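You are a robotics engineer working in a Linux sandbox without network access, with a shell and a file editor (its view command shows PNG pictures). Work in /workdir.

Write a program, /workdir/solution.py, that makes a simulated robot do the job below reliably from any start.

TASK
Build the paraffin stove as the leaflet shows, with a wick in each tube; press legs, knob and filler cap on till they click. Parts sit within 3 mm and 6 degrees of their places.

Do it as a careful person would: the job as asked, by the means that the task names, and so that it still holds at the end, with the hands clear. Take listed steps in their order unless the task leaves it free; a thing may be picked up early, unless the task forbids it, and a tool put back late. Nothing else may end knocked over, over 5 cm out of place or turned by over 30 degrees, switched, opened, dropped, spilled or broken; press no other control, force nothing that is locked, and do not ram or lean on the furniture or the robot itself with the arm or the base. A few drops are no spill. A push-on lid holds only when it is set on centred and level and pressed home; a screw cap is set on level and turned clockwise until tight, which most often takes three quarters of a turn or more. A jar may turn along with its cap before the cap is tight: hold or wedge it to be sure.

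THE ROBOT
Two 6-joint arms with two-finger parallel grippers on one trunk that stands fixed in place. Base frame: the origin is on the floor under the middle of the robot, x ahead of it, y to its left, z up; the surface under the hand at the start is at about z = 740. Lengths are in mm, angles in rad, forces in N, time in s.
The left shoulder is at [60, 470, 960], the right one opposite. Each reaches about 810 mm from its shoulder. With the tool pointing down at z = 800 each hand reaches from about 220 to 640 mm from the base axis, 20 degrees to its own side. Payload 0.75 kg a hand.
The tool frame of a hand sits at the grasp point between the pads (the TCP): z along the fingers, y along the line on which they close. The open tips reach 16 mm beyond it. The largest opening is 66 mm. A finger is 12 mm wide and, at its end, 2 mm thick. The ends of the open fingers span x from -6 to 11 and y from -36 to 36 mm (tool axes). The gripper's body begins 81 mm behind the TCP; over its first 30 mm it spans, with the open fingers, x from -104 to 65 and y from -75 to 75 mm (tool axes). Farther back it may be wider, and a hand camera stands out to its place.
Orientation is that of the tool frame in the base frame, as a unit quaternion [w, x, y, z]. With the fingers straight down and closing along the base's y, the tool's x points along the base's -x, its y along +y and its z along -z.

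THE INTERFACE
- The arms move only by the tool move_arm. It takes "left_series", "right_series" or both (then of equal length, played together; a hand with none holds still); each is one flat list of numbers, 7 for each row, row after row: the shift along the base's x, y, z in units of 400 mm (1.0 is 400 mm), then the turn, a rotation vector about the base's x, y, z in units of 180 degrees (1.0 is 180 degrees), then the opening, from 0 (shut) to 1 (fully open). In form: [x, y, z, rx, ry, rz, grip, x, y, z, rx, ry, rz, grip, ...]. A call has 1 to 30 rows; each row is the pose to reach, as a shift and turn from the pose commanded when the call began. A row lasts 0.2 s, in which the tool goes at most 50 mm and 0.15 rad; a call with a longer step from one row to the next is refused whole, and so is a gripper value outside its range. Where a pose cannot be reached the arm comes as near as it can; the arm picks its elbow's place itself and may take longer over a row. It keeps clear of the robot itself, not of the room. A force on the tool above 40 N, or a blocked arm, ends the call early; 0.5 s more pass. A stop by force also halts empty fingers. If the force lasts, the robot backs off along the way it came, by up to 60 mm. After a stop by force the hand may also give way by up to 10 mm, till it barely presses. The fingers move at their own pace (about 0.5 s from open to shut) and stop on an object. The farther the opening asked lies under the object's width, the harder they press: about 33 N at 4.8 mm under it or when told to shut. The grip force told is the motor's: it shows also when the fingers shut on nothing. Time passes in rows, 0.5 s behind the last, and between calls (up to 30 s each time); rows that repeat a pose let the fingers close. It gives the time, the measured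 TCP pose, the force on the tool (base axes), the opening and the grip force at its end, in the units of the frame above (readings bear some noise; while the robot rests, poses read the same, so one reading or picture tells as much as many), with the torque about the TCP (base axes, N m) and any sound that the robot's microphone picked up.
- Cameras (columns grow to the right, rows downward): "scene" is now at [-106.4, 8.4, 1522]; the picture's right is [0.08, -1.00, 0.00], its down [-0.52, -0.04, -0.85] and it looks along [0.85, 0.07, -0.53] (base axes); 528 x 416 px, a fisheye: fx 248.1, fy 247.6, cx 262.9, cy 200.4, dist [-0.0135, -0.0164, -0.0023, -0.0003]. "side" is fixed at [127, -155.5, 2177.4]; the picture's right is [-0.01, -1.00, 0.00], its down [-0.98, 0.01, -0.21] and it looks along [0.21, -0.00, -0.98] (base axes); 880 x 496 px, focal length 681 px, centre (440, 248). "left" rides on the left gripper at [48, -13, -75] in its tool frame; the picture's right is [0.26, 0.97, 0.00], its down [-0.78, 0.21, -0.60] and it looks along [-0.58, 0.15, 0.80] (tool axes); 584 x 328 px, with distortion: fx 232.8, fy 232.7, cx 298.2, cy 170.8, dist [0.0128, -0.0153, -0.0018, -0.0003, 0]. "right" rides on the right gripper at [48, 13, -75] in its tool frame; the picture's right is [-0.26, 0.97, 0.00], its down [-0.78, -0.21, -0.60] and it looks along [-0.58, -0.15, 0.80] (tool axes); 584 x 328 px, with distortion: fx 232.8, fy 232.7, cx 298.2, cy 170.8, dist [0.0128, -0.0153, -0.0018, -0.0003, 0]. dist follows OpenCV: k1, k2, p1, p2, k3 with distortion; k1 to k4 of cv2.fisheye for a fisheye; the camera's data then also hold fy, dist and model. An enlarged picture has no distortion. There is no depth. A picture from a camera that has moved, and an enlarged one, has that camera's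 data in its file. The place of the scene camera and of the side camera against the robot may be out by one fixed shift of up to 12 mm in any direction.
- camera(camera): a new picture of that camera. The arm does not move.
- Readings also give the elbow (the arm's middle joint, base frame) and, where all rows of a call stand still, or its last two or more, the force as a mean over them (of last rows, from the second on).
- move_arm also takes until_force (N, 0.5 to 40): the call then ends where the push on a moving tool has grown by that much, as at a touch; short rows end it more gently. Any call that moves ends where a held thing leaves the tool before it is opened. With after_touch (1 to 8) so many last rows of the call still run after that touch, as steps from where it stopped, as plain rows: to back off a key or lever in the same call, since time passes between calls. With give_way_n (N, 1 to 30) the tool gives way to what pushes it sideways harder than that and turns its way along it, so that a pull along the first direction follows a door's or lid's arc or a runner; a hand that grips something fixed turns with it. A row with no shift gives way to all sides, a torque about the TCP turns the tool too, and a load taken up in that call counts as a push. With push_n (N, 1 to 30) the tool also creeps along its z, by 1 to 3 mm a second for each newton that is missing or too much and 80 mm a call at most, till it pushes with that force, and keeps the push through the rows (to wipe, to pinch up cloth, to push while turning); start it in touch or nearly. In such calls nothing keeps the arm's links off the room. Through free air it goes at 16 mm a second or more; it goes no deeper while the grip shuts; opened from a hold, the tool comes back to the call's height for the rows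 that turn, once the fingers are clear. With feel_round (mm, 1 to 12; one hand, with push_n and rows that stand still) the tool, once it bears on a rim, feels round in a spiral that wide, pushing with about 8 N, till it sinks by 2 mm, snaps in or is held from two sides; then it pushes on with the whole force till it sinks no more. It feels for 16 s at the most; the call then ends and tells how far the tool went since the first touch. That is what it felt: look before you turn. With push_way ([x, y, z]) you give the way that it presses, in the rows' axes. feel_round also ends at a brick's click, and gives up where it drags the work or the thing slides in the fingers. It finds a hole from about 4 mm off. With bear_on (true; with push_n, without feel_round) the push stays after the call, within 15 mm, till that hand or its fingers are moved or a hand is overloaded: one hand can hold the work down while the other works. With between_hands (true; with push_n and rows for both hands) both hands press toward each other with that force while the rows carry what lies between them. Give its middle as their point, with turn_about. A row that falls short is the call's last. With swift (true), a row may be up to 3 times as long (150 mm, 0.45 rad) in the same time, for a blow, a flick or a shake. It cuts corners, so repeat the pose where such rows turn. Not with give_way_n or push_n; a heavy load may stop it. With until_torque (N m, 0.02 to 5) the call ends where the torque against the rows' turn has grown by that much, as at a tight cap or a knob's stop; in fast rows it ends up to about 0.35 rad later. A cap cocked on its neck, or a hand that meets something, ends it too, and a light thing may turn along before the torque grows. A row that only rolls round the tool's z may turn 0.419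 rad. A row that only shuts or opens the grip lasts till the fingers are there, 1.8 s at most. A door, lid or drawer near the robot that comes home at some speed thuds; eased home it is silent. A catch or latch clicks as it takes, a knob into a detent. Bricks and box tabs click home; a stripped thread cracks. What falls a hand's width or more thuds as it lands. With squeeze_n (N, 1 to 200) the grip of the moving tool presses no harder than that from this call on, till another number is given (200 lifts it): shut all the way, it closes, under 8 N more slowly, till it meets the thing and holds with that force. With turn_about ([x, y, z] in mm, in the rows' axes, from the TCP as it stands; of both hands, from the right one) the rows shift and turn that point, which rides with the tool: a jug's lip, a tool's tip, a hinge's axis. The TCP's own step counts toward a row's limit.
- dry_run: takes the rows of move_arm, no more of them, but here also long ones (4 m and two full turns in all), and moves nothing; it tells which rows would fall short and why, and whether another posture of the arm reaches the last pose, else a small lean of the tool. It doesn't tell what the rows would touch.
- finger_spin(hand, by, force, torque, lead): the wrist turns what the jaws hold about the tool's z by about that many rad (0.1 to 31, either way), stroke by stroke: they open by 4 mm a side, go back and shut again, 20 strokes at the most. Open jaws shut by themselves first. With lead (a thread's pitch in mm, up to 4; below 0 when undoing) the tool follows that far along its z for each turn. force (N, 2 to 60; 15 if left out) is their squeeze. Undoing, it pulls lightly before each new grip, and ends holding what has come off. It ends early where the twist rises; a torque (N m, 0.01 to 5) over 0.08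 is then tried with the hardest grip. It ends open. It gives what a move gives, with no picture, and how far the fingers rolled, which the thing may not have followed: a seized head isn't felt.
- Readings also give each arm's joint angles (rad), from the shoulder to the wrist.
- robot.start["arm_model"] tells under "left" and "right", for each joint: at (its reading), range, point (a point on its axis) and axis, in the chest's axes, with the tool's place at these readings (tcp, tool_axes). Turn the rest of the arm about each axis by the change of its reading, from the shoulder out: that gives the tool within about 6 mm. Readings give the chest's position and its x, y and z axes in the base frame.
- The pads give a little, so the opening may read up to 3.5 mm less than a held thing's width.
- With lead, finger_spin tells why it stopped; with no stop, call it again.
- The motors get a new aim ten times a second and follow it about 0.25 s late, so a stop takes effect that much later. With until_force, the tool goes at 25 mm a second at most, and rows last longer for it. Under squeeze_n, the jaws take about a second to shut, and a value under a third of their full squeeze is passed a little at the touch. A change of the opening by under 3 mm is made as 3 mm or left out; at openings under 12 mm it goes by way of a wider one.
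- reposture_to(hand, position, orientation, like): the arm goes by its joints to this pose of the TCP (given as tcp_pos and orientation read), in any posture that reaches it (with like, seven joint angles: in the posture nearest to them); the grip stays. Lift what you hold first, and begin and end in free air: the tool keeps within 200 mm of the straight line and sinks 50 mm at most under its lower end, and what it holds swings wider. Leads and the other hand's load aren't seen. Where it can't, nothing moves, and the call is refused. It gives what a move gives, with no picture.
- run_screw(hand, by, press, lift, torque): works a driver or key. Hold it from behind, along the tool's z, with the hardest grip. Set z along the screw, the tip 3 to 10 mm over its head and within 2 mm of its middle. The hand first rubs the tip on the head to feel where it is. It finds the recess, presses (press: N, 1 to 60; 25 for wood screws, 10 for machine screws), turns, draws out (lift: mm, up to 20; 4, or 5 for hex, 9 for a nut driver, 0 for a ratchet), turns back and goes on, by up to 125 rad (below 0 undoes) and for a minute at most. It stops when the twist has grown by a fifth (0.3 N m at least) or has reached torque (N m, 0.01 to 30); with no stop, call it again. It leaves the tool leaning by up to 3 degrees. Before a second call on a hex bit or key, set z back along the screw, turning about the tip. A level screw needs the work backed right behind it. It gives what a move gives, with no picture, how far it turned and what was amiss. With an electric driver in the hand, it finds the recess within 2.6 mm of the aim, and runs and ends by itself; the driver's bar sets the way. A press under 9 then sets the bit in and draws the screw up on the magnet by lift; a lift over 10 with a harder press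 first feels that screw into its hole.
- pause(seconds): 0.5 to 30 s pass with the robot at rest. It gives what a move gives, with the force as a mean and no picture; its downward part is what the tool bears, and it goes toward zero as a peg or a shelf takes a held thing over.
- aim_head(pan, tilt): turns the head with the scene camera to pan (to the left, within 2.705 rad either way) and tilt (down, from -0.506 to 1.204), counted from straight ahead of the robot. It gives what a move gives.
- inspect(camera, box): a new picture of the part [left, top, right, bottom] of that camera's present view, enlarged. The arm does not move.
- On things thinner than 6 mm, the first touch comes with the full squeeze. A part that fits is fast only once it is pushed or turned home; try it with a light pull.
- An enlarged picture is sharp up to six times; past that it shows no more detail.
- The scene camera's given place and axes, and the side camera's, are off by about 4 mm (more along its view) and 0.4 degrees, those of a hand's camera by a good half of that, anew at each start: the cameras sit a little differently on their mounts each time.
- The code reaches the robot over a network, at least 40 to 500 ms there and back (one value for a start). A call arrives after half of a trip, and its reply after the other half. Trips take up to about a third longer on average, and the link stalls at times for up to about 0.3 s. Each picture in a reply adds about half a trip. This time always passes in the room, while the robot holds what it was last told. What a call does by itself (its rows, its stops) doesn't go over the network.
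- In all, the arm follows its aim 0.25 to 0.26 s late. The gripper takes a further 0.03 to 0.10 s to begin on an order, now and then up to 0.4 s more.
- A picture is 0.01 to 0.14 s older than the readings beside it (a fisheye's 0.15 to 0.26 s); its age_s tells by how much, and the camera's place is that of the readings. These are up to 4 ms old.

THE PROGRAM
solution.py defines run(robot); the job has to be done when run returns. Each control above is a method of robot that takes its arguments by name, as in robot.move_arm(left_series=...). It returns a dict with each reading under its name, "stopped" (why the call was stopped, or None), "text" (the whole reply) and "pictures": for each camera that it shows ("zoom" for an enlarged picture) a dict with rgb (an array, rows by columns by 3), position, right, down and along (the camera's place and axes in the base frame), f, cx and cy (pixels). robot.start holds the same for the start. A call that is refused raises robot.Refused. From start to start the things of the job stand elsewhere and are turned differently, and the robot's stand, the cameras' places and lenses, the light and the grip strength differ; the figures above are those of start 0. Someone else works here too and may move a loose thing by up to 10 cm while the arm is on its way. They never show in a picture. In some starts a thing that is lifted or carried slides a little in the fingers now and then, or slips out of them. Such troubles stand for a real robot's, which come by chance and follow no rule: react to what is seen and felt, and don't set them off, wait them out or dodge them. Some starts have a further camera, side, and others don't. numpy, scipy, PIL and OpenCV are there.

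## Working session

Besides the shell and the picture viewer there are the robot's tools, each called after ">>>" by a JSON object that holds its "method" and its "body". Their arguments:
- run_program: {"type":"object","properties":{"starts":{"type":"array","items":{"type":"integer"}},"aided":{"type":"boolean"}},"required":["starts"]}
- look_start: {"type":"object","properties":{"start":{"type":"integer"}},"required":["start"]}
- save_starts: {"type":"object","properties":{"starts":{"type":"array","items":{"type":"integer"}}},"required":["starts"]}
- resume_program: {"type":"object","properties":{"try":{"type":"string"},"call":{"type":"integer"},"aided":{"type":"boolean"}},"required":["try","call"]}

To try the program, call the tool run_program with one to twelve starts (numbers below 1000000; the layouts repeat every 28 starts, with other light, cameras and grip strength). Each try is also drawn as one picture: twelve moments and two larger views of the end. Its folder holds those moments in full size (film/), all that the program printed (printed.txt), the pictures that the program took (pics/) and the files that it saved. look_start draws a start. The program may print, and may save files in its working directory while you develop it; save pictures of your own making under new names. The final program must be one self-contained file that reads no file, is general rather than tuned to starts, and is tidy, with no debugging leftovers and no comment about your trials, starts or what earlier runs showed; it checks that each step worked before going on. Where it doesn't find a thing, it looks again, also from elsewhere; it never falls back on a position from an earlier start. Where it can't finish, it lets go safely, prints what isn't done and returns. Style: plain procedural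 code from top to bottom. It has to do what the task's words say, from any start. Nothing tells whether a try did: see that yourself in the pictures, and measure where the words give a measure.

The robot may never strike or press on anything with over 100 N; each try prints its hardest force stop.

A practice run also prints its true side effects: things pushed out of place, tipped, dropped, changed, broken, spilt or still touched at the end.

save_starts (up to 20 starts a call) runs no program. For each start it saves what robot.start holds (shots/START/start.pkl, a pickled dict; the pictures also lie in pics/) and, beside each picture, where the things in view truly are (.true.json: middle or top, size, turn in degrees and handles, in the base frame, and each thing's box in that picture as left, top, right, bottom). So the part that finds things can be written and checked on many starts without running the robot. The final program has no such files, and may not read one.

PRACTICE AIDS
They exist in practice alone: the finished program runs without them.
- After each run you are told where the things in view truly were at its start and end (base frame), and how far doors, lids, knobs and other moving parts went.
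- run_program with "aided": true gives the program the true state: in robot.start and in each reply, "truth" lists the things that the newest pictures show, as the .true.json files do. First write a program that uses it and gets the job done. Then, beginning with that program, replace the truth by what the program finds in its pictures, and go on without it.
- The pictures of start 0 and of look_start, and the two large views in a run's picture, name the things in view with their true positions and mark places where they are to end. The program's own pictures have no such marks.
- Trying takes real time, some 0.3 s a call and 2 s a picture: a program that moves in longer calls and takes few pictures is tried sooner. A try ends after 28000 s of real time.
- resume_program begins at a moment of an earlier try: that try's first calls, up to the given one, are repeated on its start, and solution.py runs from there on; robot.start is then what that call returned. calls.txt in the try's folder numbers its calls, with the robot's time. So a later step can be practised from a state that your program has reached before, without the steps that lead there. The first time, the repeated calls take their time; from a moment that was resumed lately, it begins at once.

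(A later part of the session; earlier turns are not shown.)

View /tmp/m139.png

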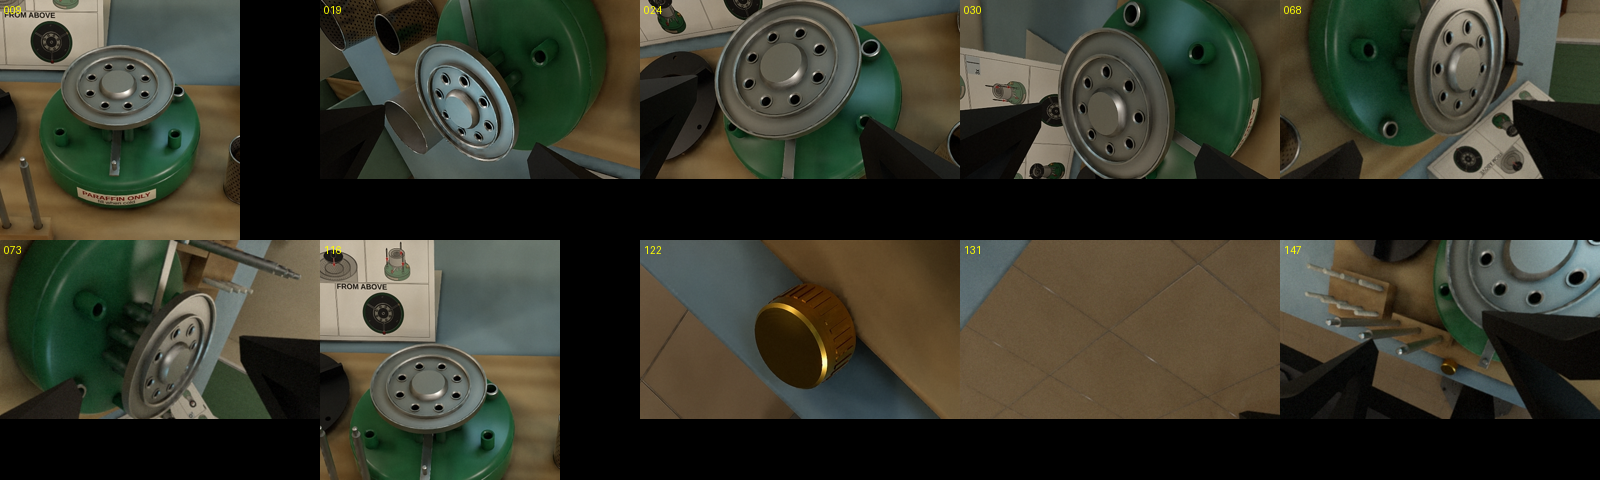

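View /tmp/m140.png

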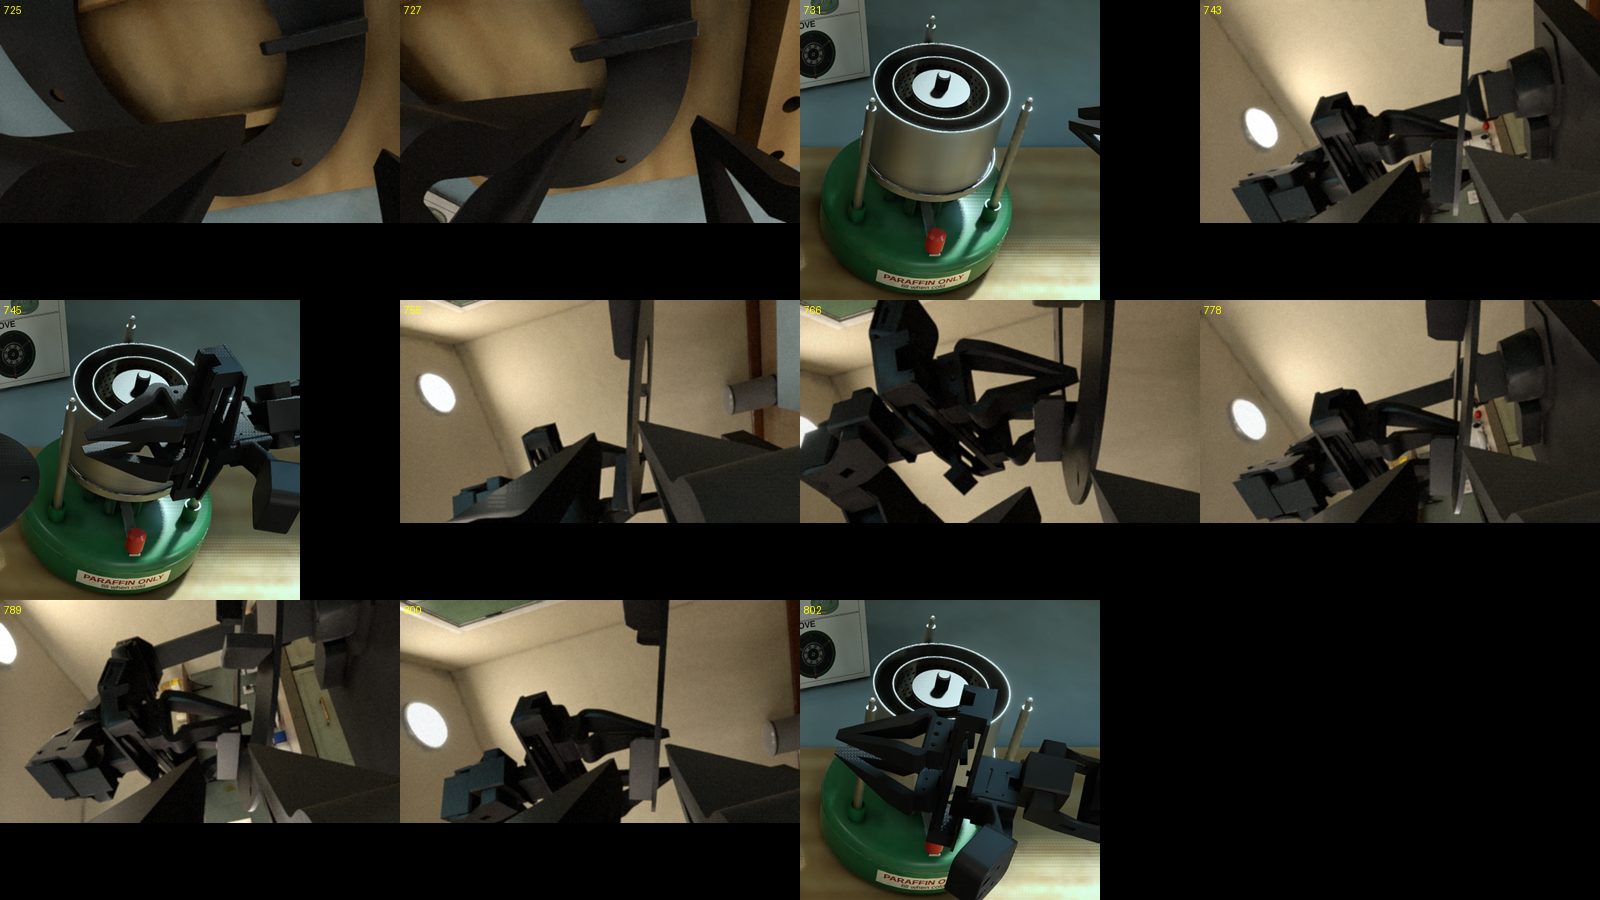

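```bash
cd /workdir; cat src/g_plan.py src/c_vision.py
```

```text
# ---------------------------------------------------------------- planning grips

def grips_on(shape, spots, tilts):
    """Grips (tool pose, thickness, merit) at the spots (azimuth, radius, height, thickness, demerit), with the tool
    leaning by the tilts, of which the first is best. What may lie flat has further grips with the very fingertips,
    the knob also by its ends, and the pot stand by its faces."""
    options = [(spot, (0, tilt, roll), 0) for spot in spots for tilt in tilts for roll in (0, 180)]
    if shape in SLENDER + (KNOB,):
        depth = min(shape.radius - 1.2, 4)
        options += [(spots[0], (0, tilt, roll), 6 - (depth - 5.5 * abs(np.cos(tilt * DEG))) / np.sin(tilt * DEG))
                    for tilt in (45, 55, 65, 77, 90, 105, 120) for roll in (0, 180)]
    if shape is KNOB:
        options += [((0, 0, 12, 24, 1), (0, tilt, roll), 0) for tilt in (80, 90, 100) for roll in (90, 270)]
    if shape is STAND:
        options += [((a, 84, 2, 4, -4.5), (way, 90, roll), 0)
                    for a in range(0, 120, 8) for way in (-115, -90, -65) for roll in (90, 270)]
    return [(spin(2, a * DEG) @ shift(0, r, h) @ heading(*np.radians(angles)) @ shift(-PAD - back * UP), thickness,
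             -abs(abs(angles[1]) - tilts[0]) / 20 - demerit - min(3 * back, 4))
            for (a, r, h, thickness, demerit), angles, back in options]


def handling(shape, spots, tilts, lift, start, hovers, entry, weight, short=0., aside=0., forces=(), symmetry=24):
    """How a part is handled. It is lifted by lift and brought to start mm over its seat, from aside where the burner
    is in the way. It is watched at the hovers, engages at entry, is pressed with those forces and is let go at short.
    The small parts can also be gripped with the fingers barely open."""
    solids, options = pack([(shape, np.eye(4))]), []
    for grip, thickness, merit in grips_on(shape, spots, tilts):
        opened = FINGERS + np.outer(np.sign(FINGERS[:, 1]), [0, min(thickness + 13, 66) / 2, 0, 0])
        balls = np.vstack([opened, GRIPPER])
        if (distance(carry(grip, balls[:, :3]), solids) - balls[:, 3]).min() > 2:
            options += [(grip, thickness, merit - (13 - extra) / 3, min(thickness + extra, 66))
                        for extra in ((13, 6) if shape in SMALL else (13,))]
    grips, widths, merit, openings = map(np.array, zip(*options))
    shape.craft = Record(grips=grips, widths=widths, merit=merit, openings=openings, lift=lift, start=start,
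                         hovers=hovers, entry=entry, weight=weight, short=short, aside=aside, forces=forces,
                         turns=spin(2, np.arange(symmetry) * 2 * np.pi / symmetry))


FORCES = (11, 16, 20, 24, 27, 30)
LEANS = (0, 15, -15, 28, -28, 40, -40, 50, -50, 60, -60)
handling(KNOB, [(0, 0, 14, 19, 0)], (45, 0, 15, 30, 55, 65, 75, 85, 95, 110, 135), 50, 45, [24], 14, 0.1, forces=FORCES)
handling(CAP, [(0, 0, 11, 29, 0), (0, 0, 14, 29, 3)], (20, 0, 10, 30, 40, 50, 60, 70, 135), 50, 23, [21], 11.5, 0.3,
         aside=35, forces=FORCES[:3])
handling(WICK, [(0, 0, 73, 8, 0)], (60, 20, 30, 40, 50, 70, 80), 60, 101, [76], 66, 0.05, short=10, symmetry=60)
handling(INNER, [(0, 0, 66, 56, 0)], (50, 20, 30, 40, 60, 70, 80), 50, 53, [28], 9, 0.6)
handling(OUTER, [(0, 48.6, 79, 2, 0), (0, 48.6, 83, 2, 2)], LEANS, 50, 102, [100, 20], 6, 1.1)
handling(SHIELD, [(0, 69.2, 81, 2, 0), (0, 69.2, 85, 2, 2)], LEANS, 50, 107, [105, 20], 6, 1.6)
handling(SPREADER, [(0, 0, 21, 14, 0)], (30, 0, 15, 40, 50, 60, 70), 50, 43, [18], 8, 0.8)
handling(LEG, [(0, 0, 161, 10, 0), (0, 0, 167, 10, 4), (0, 0, 175, 7.5, 9)], (60, 30, 40, 50, 70, 80, 90),
         70, 54, [32], 22, 1., forces=FORCES, symmetry=48)
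handling(STAND, [(a, 78, h, 44, demerit) for a in range(0, 120, 8) for h, demerit in ((-3.5, -2), (-1, 0), (3, 14))],
         LEANS, 50, 42, [20], 11, 4., symmetry=3)


def ways_round(thing):
    """The turns of a part about itself for which its grips serve as well, and the skew of each in degrees: a small
    part that lies flat may be met askew, since the jaws turn it."""
    shape, pose, turns = thing.shape, pose_of(thing), thing.shape.craft.turns
    flat = not thing.arm and abs(pose[2, 2]) < 0.7 and shape is not STAND
    if flat:
        turns = spin(2, np.arctan2(-pose[2, 1], -pose[2, 0])) @ turns
    if shape in REVERSIBLE and (flat or pose[2, 2] < 0):
        turns = np.vstack([turns, turns @ flip(shape)])
    if not flat or shape not in SMALL:
        return turns, np.zeros(len(turns))
    turns = np.vstack([turns[:1] @ spin(2, np.radians([-8, 8])), turns[:5], turns[-4:]])
    skews = np.array([0, -14, 14, -28, 28])
    middle = carry(pose, shape.middle)
    yaws = np.array([inv(pose) @ twist(np.r_[0, 0, 0, UP * skew * DEG], middle) @ pose for skew in skews])
    return (yaws[:, None] @ turns).reshape(-1, 4, 4), np.repeat(np.abs(skews), len(turns))


def on_stove(thing):
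    return not thing.arm and norm((thing.pose - WORLD.tank.pose)[:2, 3]) < TANK.radius


def pick_stroke(grasp, thing):
    """Tool poses from the first look to the lifted part. A small part is lifted partly back the way the hand came,
    and a part on the stove till it is clear of the burner."""
    craft, way = thing.shape.craft, unit(UP - 2 * (thing.shape in SMALL) * grasp[..., :3, 2] * [1, 1, 0] / 3)
    return np.stack([grasp @ shift(0, 0, -70), grasp @ shift(0, 0, -25), grasp, shift(20 * way) @ grasp,
                     shift(max(craft.lift, craft.start * on_stove(thing)) * way) @ grasp], -3)


def place_stroke(seat, grips, craft):
    """Tool poses from above the seat to where the empty hand is clear again."""
    home = seat @ craft.turns @ grips[:, None]
    start = craft.start * UP + craft.aside * unit((seat - WORLD.tank.pose)[:3, 3] * [1, 1, 0])
    low = shift(craft.short * UP) @ home
    return np.stack([shift(start) @ home, shift(min(craft.hovers[0], craft.short + 50) * UP) @ home,
                     low, low @ shift(0, 0, -20), low @ shift(0, 0, -55)], -3)


def rate(arm, strokes, solids, openings, needs, ease=0.04, alone=True):
    """Joint angles for the strokes (by grip and turn), with either bend of the wrist, and how roomy and easy each
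    is. Needs is the room wanted at each pose of a stroke; 0 lets the fingertips come close to the board."""
    q = np.stack([solve(arm, strokes, bend) for bend in (1, -1)], -3)
    merit = np.full(q.shape[:-2], -np.inf)
    able = reachable(q, ease).all(-1) & (np.abs(np.diff(q, axis=-2)).max((-1, -2)) < 0.9)
    good, openings = q[able], np.broadcast_to(np.expand_dims(openings, -1), able.shape)[able]
    if len(good):
        spare = np.full(len(good), 8.)
        for i in 2, 0, 4, 1, 3:
            left = spare > -1.5
            if left.any():
                least = clearance(arm, good[left, i], solids, width=openings[left], alone=alone)
                spare[left] = np.minimum(spare[left], least - needs[i] if needs[i] else 2.5 * least)
        strain = (np.maximum(stretch(good) - 555, 0) / 8 + 10 * np.maximum(0.55 - np.abs(good[..., 4]), 0)
                  + 2 * np.maximum(np.abs(good[..., 3]) - 1.3, 0)).max(-1)
        roominess = np.interp(spare, [-1.5, 0, 1, 3, 8], [-12, -7, -4.5, -2.2, 0.3])
        merit[able] = np.where(spare > -1.5, roominess - strain, -np.inf)
    return q.reshape(len(strokes), -1, 5, 6), merit.reshape(len(strokes), -1)


def rate_places(arm, thing, seat, grips, widths):
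    craft, held = thing.shape.craft, thing.arm is arm
    needs = np.array([12, 4, 3, 3, 12]) - 1.5 * held
    needs[2] *= seat[2, 3] > WORLD.board.pose[2, 3] + 35
    openings = np.minimum(widths + 10, 63)[:, None]
    return rate(arm, place_stroke(seat, grips, craft), room(thing), openings, needs, -0.02 if held else 0.04)


def plan_place(thing, seat):
    """The best postures for bringing a held part to the seat, or None."""
    places, merit = rate_places(thing.arm, thing, seat, inv(thing.hold)[None], np.array([thing.arm.width + 1]))
    merit = merit[0] - 0.8 * norm(places[0, :, 0, 3:] - thing.arm.q[3:])
    return Record(merit=merit.max(), postures=places[0, merit.argmax()]) if merit.max() > -np.inf else None


def rate_picks(thing):
    """For each free hand, the grips in which it can pick the part up, with the best few postures for each."""
    craft, (turns, skews), options = thing.shape.craft, ways_round(thing), []
    strokes = pick_stroke(pose_of(thing) @ turns @ craft.grips[:, None], thing)
    openings = craft.openings[:, None] + 0.28 * skews
    for arm in [a for a in WORLD.arms if a is not thing.arm]:
        picks, merit = rate(arm, strokes, room(thing, margin=2), openings, (10, 3, 0, 2, 8), alone=not thing.arm)
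        merit = merit + craft.merit[:, None] - np.repeat(skews, 2) / 7
        usable = np.nonzero(merit.max(1) > -np.inf)[0]
        if len(usable):
            best = usable[:, None], np.argsort(-merit[usable], 1)[:, :16]
            pads, lenses = (carry(strokes[best[0], best[1] // 2, i], p) for i, p in ((2, PAD), (1, arm.mount[:3, 3])))
            view = distance(np.linspace(0.88 * pads + 0.12 * lenses, lenses, 14), screens(thing)).min(0)
            options.append(Record(arm=arm, usable=usable, picks=picks[best], skews=skews[best[1] // 2],
                                  merit=merit[best] - np.interp(view, [3, 12], [7, 0])))
    return options


def plan_transfer(thing, seat, options=None):
    """The best hand, grip and postures for picking the part up on its way to the seat, or None."""
    craft, best = thing.shape.craft, None
    for option in rate_picks(thing) if options is None else options:
        grips, widths = craft.grips[option.usable], craft.widths[option.usable]
        places, place_merit = rate_places(option.arm, thing, seat, grips, widths)
        swirl = norm(option.picks[:, :, None, 4, 3:] - places[:, None, :, 0, 3:])
        merit = option.merit[:, :, None] + place_merit[:, None] - 0.8 * swirl + (option.arm is WORLD.worker)
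        merit += RNG.normal(0, min(0.7 * thing.failures, 2), option.merit.shape)[..., None]
        g, i, _ = np.unravel_index(merit.argmax(), merit.shape)
        if merit.max() > (best.merit if best else -np.inf):
            k = option.usable[g]
            best = Record(merit=merit.max(), thing=thing, arm=option.arm, grip=craft.grips[k], width=craft.widths[k],
                          pick=option.picks[g, i], skew=option.skews[g, i],
                          opening=craft.openings[k] + 0.28 * option.skews[g, i])
    return best


def free_places(thing):
    """Poses in which the part could rest on the board, clear of everything else; for the pot stand, its battens."""
    shape, others = thing.shape, room(thing, WORLD.board, WORLD.table)
    if shape is STAND:
        yield from (t.pose @ spin(2, a * DEG) for t in WORLD.things if t.shape is BATTENS for a in range(0, 120, 10))
    ways = lying(shape) if shape in SLENDER else UPRIGHT * 12 + lying(shape) * (shape in SMALL)
    for _ in range(600):
        place = shift(RNG.uniform(-190, 120), RNG.uniform(-360, 360), 0) @ ways[RNG.integers(len(ways))]
        beads = carry(place, shape.beads)
        on_board = (beads[:, :2] > [-200, -370]).all() and (beads[:, :2] < [130, 370]).all()
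        if on_board and distance(carry(WORLD.board.pose, beads), others).min() > 18:
            yield WORLD.board.pose @ place


def onward_merit(thing, place, seat):
    """How well the part in work could be taken to its seat, with this thing (the same or another) at that place."""
    pose, arm = thing.pose, thing.arm
    thing.pose, thing.arm = place, None
    plan = plan_transfer(WORLD.current, seat)
    thing.pose, thing.arm = pose, arm
    return plan.merit if plan else -45 + 5 * place[2, 2]


def plan_stopover(thing, seat):
    """The best of some places on the board where the part can be set down for a better grip, or None."""
    plans, best, options = [], None, None if thing.arm else rate_picks(thing)
    for place in free_places(thing):
        plan = plan_place(thing, place) if thing.arm else plan_transfer(thing, place, options)
        if plan:
            plan.place = place
            plans.append(plan)
        if len(plans) == 24:
            break
    for plan in sorted(plans, key=lambda p: -p.merit)[:12]:
        if best is None or plan.merit - 5 > best.total:
            plan.total = plan.merit + (0 if seat is None else onward_merit(thing, plan.place, seat))
            best = plan if best is None or plan.total > best.total else best
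    return best


def find_obstacle(thing, seat):
    """The loose part that keeps the hands from the thing or from its seat, or None."""
    craft, limit = thing.shape.craft, -30 if thing.failures < 3 else -10

    def access():
        places = [rate_places(arm, thing, seat, craft.grips, craft.widths)[1].max() for arm in WORLD.arms]
        return min(max(places), max([option.merit.max() for option in rate_picks(thing)], default=-np.inf))

    if access() > limit:
        return None
    for obstacle in [t for t in WORLD.things if t.shape in MOVABLE and t is not thing and t not in WORLD.built]:
        pose, obstacle.pose = obstacle.pose, None
        freed = access() > limit + 4
        obstacle.pose = pose
        if freed:
            return obstacle
    return None


def place_in_air(shape):
    top = RNG.uniform([280, -120, 1040], [420, 120, 1110])
    return shift(top - shape.height * UP) @ spin(2, RNG.uniform(0, 2 * np.pi))


def plan_offer(thing, seat):
    """The best way to pick the part up for handing it over to a hand that reaches its seat, or None. On a sleeve
    the giver has to lean well aside, to leave room for the taker."""
    craft, options = thing.shape.craft, rate_picks(thing)
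    for option in options:
        option.merit += rate_places(other(option.arm), thing, seat, craft.grips, craft.widths)[1].max()
        if thing.shape is not STAND:
            option.merit += 1.5 - 20 * (-craft.grips[option.usable, 2, 2:3] > 0.8)
    plans = [plan_transfer(thing, place_in_air(thing.shape), options) for _ in range(10)]
    return max(filter(None, plans), key=lambda p: p.merit, default=None)


def plan_meeting(thing, seat):
    """The posture in which the held part is best offered to the other hand."""
    giver, now, options = thing.arm, thing.arm.q, []
    for _ in range(12 if thing.shape is STAND else 30):
        there = plan_place(thing, place_in_air(thing.shape))
        if there:
            giver.q = there.postures[2]
            onward = plan_transfer(thing, seat)
            giver.q = now
            options += [(there.merit + onward.merit, there.postures[2])] if onward else []
    if not options:
        raise Trouble(f'the {thing.name} cannot be handed over')
    return max(options, key=lambda option: option[0])[1]


# ---------------------------------------------------------------- pictures

def picture_pose(p):
    T = shift(p['position'])
    T[:3, :3] = Rotation.from_matrix(np.array([p['right'], p['down'], p['along']], float).T).as_matrix()
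    return T


def develop(p, arm):
    """A picture with its lens, its place and the arms as they stood."""
    pic = Record(rgb=np.asarray(p['rgb']), arm=arm, given=picture_pose(p), f=np.array([p['f'], p.get('fy', p['f'])]),
                 centre=np.array([p['cx'], p['cy']]), lens=p.get('model'), dist=p.get('dist'), fields={},
                 doubt=0.4 if arm else 1.5, faint=0.04, fix=np.eye(4))
    if arm:
        arm.q = settle_reading(arm, arm.q, pic.given @ inv(arm.given_mount), 0.1)
        pic.q = arm.q
    pic.stance = [(a, a.q, a.width) for a in WORLD.arms]
    return pic


def photograph(arm, box=None):
    """A new picture from a hand's camera or, with no arm given, from the scene camera."""
    name = arm.side if arm else 'scene'
    if box is None:
        return develop(listen(WORLD.robot.camera(camera=name))['pictures'][name], arm)
    return develop(listen(WORLD.robot.inspect(camera=name, box=[int(b) for b in box]))['pictures']['zoom'], arm)


def camera_pose(pic):
    return pic.fix @ (tool_pose(pic.arm, pic.q) @ pic.arm.mount if pic.arm else WORLD.scene_fix @ pic.given)


def pixels(pic, points, camera=None):
    p = carry(inv(camera_pose(pic) if camera is None else camera), points)
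    flat = p[..., :2] / np.maximum(p[..., 2:], 1e-3)
    r = np.minimum(norm(flat), 50)[..., None] + 1e-9
    if pic.lens == 'fisheye':
        a = np.arctan(r)
        flat = unit(flat) * a * np.polyval([*pic.dist[::-1], 1], a * a)
    elif pic.lens:
        k1, k2, p1, p2, k3 = pic.dist
        r2, x, y = np.minimum(r * r, 3.), flat[..., :1], flat[..., 1:]
        skew = np.concatenate([2 * p1 * x * y + p2 * (r2 + 2 * x * x), p1 * (r2 + 2 * y * y) + 2 * p2 * x * y], -1)
        flat = flat * np.polyval([k3, k2, k1, 1], r2) + skew * (r2 < 3)
    return pic.centre + pic.f * flat


def in_frame(pic, uv, border=3):
    return ((uv > border) & (uv < np.array(pic.rgb.shape[1::-1]) - 1 - border)).all(-1)


def zoom(arm, points, margin):
    """An enlarged picture that shows the points with so many mm around them."""
    whole = arm.whole if arm else WORLD.scene
    camera = tool_pose(arm) @ arm.mount if arm else camera_pose(whole)
    around = np.vstack([np.eye(3), -np.eye(3)]) * margin
    uv = pixels(whole, (np.reshape(points, (-1, 1, 3)) + around).reshape(-1, 3), camera)
    size = np.array(whole.rgb.shape[1::-1], float)
    low, high = np.clip(uv.min(0), 0, size), np.clip(uv.max(0), 0, size)
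    shape = size if arm else np.full(2, size[0])
    half = np.minimum(shape * np.clip(((high - low) / shape).max(), 1 / 6, 0.9), size) / 2
    middle = np.clip((low + high) / 2, half, size - half)
    return photograph(arm, np.r_[middle - half, middle + half].round())


def sample(image, uv):
    flat = np.clip(uv, -9, 9999).reshape(-1, 2).astype(np.float32)
    grid = np.resize(flat, (len(flat) // 1000 + 1, 1000, 2))
    values = cv2.remap(image, grid, None, cv2.INTER_LINEAR)
    return values.reshape(-1, *image.shape[2:])[:len(flat)].reshape(uv.shape[:-1] + image.shape[2:])


def edge_field(pic, blur):
    """Thin edges as vectors of twice their angle, spread over so many pixels."""
    if 'thin' not in pic.fields:
        tone = cv2.GaussianBlur(np.sqrt(pic.rgb.astype(np.float32) + 4), (0, 0), 0.9)
        gx, gy = cv2.Sobel(tone, -1, 1, 0) / 8, cv2.Sobel(tone, -1, 0, 1) / 8
        z = ((gx + 1j * gy) ** 2).sum(2)
        strength, angle = np.abs(z).astype(np.float32), np.angle(z) / 2
        here = np.dstack(np.meshgrid(np.arange(z.shape[1]), np.arange(z.shape[0])))
        step = np.dstack([np.cos(angle), np.sin(angle)])
        crest = (strength >= sample(strength, here + step)) & (strength >= sample(strength, here - step))
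        pic.grain = 3 * np.sqrt(np.percentile(strength, 35)) + pic.faint
        z = z * crest / (strength + pic.grain ** 2)
        pic.fields.update(tone=tone, thin=np.dstack([z.real, z.imag]).astype(np.float32))
    if blur not in pic.fields:
        pic.fields[blur] = cv2.GaussianBlur(pic.fields['thin'], (0, 0), blur) * np.float32(2.5 * blur)
    return pic.fields[blur]


def new_edges(pic, before):
    """A copy of the picture with only its strong edges, less those of an earlier picture from the same place."""
    pic, before = (Record(**{**vars(p), 'fields': {}, 'faint': 0.25}) for p in (pic, before))
    edge_field(pic, 1.5)
    size = pic.rgb.shape[1::-1]
    rays = np.dstack([(np.dstack(np.meshgrid(*map(np.arange, size))) - pic.centre) / pic.f, np.ones(size[::-1])])
    old = sample(edge_field(before, 1.5), pixels(before, carry(camera_pose(pic), 800 * rays)))
    pic.fields['thin'] *= np.clip(1.2 - 2.4 * (old * unit(pic.fields['thin'])).sum(-1, keepdims=True), 0, 1)
    del pic.fields[1.5]
    return pic


def edge_score(pic, uv, normals, blur):
    doubled = np.stack([normals[..., 0] ** 2 - normals[..., 1] ** 2, 2 * normals[..., 0] * normals[..., 1]], -1)
    return np.clip((sample(edge_field(pic, blur), uv) * doubled).sum(-1), -0.3, 1)


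def tint(shape, pic, uv):
    """How strongly the picture shows the model's colour at these pixels; above 0 is enough."""
    if shape.colour is None:
        return np.zeros(uv.shape[:-1])
    if shape.colour not in pic.fields:
        r, g, b = cv2.GaussianBlur(pic.rgb.astype(np.float32), (0, 0), 1.5).transpose(2, 0, 1)
        pic.fields[shape.colour] = {'red': (r - np.maximum(g, b)) / (r + 15) - 0.45,
                                    'yellow': (g - b - np.abs(r - g)) / (g + 15) - 0.25,
                                    'white': np.log((b + 10) / (cv2.blur(b, (61, 61)) + 10)) / 3}[shape.colour]
    return np.clip(sample(pic.fields[shape.colour], uv), -0.5, 0.2)


def core(shape):
    """Some points inside a round, solid part."""
    return polar(0.4 * shape.radius, np.arange(7) * 2.4, np.linspace(0.2, 0.8, 7) * shape.height)


def outline(shape, eye, spacing):
    """Points on the model's edges with their directions, for an eye in the model's frame."""
    points, ways = [], []
    lines = list(shape.lines)
    for r, z, x, y in shape.rings:
        a = np.linspace(0, 2 * np.pi, int(np.clip(2 * np.pi * r / spacing, 6, 22 + r)), endpoint=False)
        points.append(polar(r, a, z) + [x, y, 0])
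        ways.append(polar(1, a + np.pi / 2))
    for r, z, x, y in shape.wires:
        a = np.linspace(0, 2 * np.pi, int(np.clip(2 * np.pi * r / spacing, 6, 22 + r)), endpoint=False)
        wire = polar(r, a, z) + [x, y, 0]
        across = 1.2 * unit(np.cross(polar(1, a + np.pi / 2), wire - eye))
        points += [wire + across, wire - across]
        ways += [polar(1, a + np.pi / 2)] * 2
    for r, low, high, x, y in shape.sides:
        d = eye[:2] - [x, y]
        for a in np.arctan2(d[1], d[0]) + np.array([1, -1]) * np.arccos(min(1, r / (norm(d) + 1e-6))):
            lines.append(polar(r, a, np.array([low, high])) + [x, y, 0])
    for a, b in lines:
        n = int(np.clip(norm(b - a) / spacing, 2, 40))
        points.append(a + np.outer((np.arange(n) + .5) / n, b - a))
        ways.append(np.tile(unit(b - a), (n, 1)))
    return np.vstack(points), np.vstack(ways)


def robot_balls(stance):
    balls = [arm_balls(arm, q, width) for arm, q, width in stance]
    return np.vstack([b[0] for b in balls]), np.concatenate([b[1] for b in balls])


def sightings(shape, T, pic, others):
    """The edge points that the picture should show, and how they move in it with the model's pose."""
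    camera, pivot = camera_pose(pic), carry(T, shape.middle)
    eye = camera[:3, 3]
    scale = pic.f[0] / max(norm(pivot - eye), 50)
    points, ways = outline(shape, carry(inv(T), eye), 5 / scale)
    points, ways = carry(T, points), ways @ T[:3, :3].T
    keep = in_frame(pic, pixels(pic, points, camera)) & (np.abs((ways * unit(points - eye)).sum(1)) < 0.97)
    if others is not None:
        keep &= ~blocked(points, eye, pack([(shape, T)])) & ~blocked(points, eye, others)
        keep &= ~shaded(points, eye, *robot_balls(pic.stance))
    points, ways = points[keep], ways[keep]
    uv = pixels(pic, points, camera)
    slope = np.stack([pixels(pic, points + 0.01 * e, camera) - uv for e in np.eye(3)], -1) * 100
    along = (slope @ ways[..., None])[..., 0]
    J = np.concatenate([slope, np.cross((points - pivot)[:, None], slope)], -1)
    return Record(pic=pic, uv=uv, normals=unit(along)[:, ::-1] * [1, -1], J=J, scale=scale, slip=pic.doubt * scale,
                  share=keep.mean(), lengths=norm(along) / scale)


def slack(shifts, turns, point=None, axes=np.eye(3)):
    """How unsure a pose is: mm along and degrees about the axes, turning about the point or the model's middle."""
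    return [(np.broadcast_to(shifts, 3), np.broadcast_to(turns, 3) * DEG, point, axes)]


def spread(slacks, pivot):
    columns = []
    for shifts, turns, point, axes in slacks:
        lever = np.zeros(3) if point is None else pivot - point
        columns += [np.r_[a * s, 0, 0, 0] for a, s in zip(axes.T, shifts)]
        columns += [np.r_[np.cross(a, lever), a] * t for a, t in zip(axes.T, turns)]
    return np.linalg.cholesky(np.transpose(columns) @ np.array(columns) + np.diag([1e-6] * 3 + [1e-10] * 3))


def stacked(seen, L):
    """Pixel shifts for all unknowns: the pose, and a small shift of each picture."""
    for i, s in enumerate(seen):
        s.A = np.concatenate([s.J @ L, np.zeros((len(s.uv), 2, 2 * len(seen)))], -1)
        s.A[:, :, 6 + 2 * i:8 + 2 * i] = s.slip * np.eye(2)
    return np.vstack([(s.A * s.normals[..., None]).sum(1) for s in seen])


def climb(seen, L, start):
    """Random search from many guesses, on ever sharper edges, for the pose that suits the pictures best."""
    across = stacked(seen, L)
    metric, stride = across.T @ across / len(across), len(across) // 260 + 1

    def merit(x, blur):
        total = [edge_score(s.pic, s.uv[::stride] + np.tensordot(x, s.A[::stride], (-1, -1)), s.normals[::stride], blur)
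                 for s in seen]
        return np.concatenate(total, -1).mean(-1) - 0.004 * (x * x).sum(-1)

    wander = np.sqrt(np.trace(metric))
    blurs = [b for b in (12, 6, 3, 1.5) if b < max(wander / 3.5, 3.1)]
    x = np.vstack([start, 1.2 * RNG.normal(size=(1500, len(start)))])
    x = x[np.r_[0, np.argsort(-merit(x, blurs[0]))[:31]]]
    for blur in blurs:
        step = np.linalg.cholesky(np.linalg.inv(metric / (0.6 * blur) ** 2 + 5 * np.eye(len(start))))
        for size in (1, 1, 0.7, 0.7, 0.4):
            tries = x[:, None] + size * RNG.normal(size=(len(x), 14, len(start))) @ step.T
            tries[:, 0] = x
            merits = merit(tries, blur)
            x = tries[np.arange(len(x)), merits.argmax(1)]
        x = x[np.argsort(-merits.max(1))[:max(8, len(x) * 2 // 3)]]
    return x[0]


def nearest_edges(s, uv, reach):
    """For each point the way along its normal to the best edge nearby, and a weight."""
    edge_field(s.pic, 1.5)
    steps = np.arange(-reach - 1, reach + 1.01, 0.5)
    line = uv[:, None] + steps[:, None] * s.normals[:, None]
    tone = sum(sample(s.pic.fields['tone'], line + k * s.normals[:, None, ::-1] * [1, -1]) for k in (-1.5, 0, 1.5)) / 3
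    g = norm(tone[:, 2:] - tone[:, :-2])
    left, mid, right = g[:, :-2], g[:, 1:-1], g[:, 2:]
    merit = mid * (mid >= left) * (mid >= right) * np.exp(-(steps[2:-2] / reach) ** 2 * 1.5)
    pick = np.arange(len(uv)), merit.argmax(1)
    bend = np.minimum(left[pick] - 2 * mid[pick] + right[pick], -1e-6)
    way = steps[2:-2][pick[1]] + 0.5 * np.clip(0.5 * (left[pick] - right[pick]) / bend, -1, 1)
    return way, (merit[pick] > 0) * mid[pick] ** 2 / (mid[pick] ** 2 + s.pic.grain ** 2) * in_frame(s.pic, uv)


def fit(shape, guess, slacks, pics, others):
    """The model's pose by the pictures, with a score from 0 to 1 for how well its edges are borne out, and its
    covariance, to which only those pictures contribute that do bear it out."""
    pivot = carry(guess, shape.middle)
    L = spread(slacks, pivot)
    x, T = np.zeros(6 + 2 * len(pics)), guess
    for reach in (None, None, 3, 2, 2):
        seen = [sightings(shape, T, pic, others) for pic in pics]
        if sum(len(s.uv) for s in seen) < 10:
            return Record(pose=guess, score=0., count=0, seen=seen)
        across = stacked(seen, L)
        for s in seen:
            s.uv = s.uv - s.A[..., :6] @ x[:6]
        if reach is None:
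            x = climb(seen, L, x)
        else:
            found = [nearest_edges(s, s.uv + s.A @ x, reach) for s in seen]
            goal = across @ x + np.concatenate([f[0] for f in found])
            noise = np.concatenate([np.full(len(s.uv), np.hypot(0.5, 0.12 * s.scale)) for s in seen])
            for _ in range(6):
                weight = np.concatenate([f[1] for f in found]) / (noise ** 2 + (across @ x - goal) ** 2) / 3
                x = np.linalg.solve(across.T @ (across * weight[:, None]) + np.eye(len(x)), across.T @ (weight * goal))
        T = twist(L @ x[:6], pivot) @ guess
    scores = [edge_score(s.pic, s.uv + s.A @ x, s.normals, 1.5) for s in seen]
    weight *= np.concatenate([np.full(len(s), s.sum() > 0.3 * len(s) + 1.5) for s in scores])
    cover = np.linalg.inv(across.T @ (across * weight[:, None]) + np.eye(len(x)))[:6, :6]
    return Record(pose=T, score=np.concatenate(scores).mean(), count=len(across), seen=seen, x=x, cover=L @ cover @ L.T)
```

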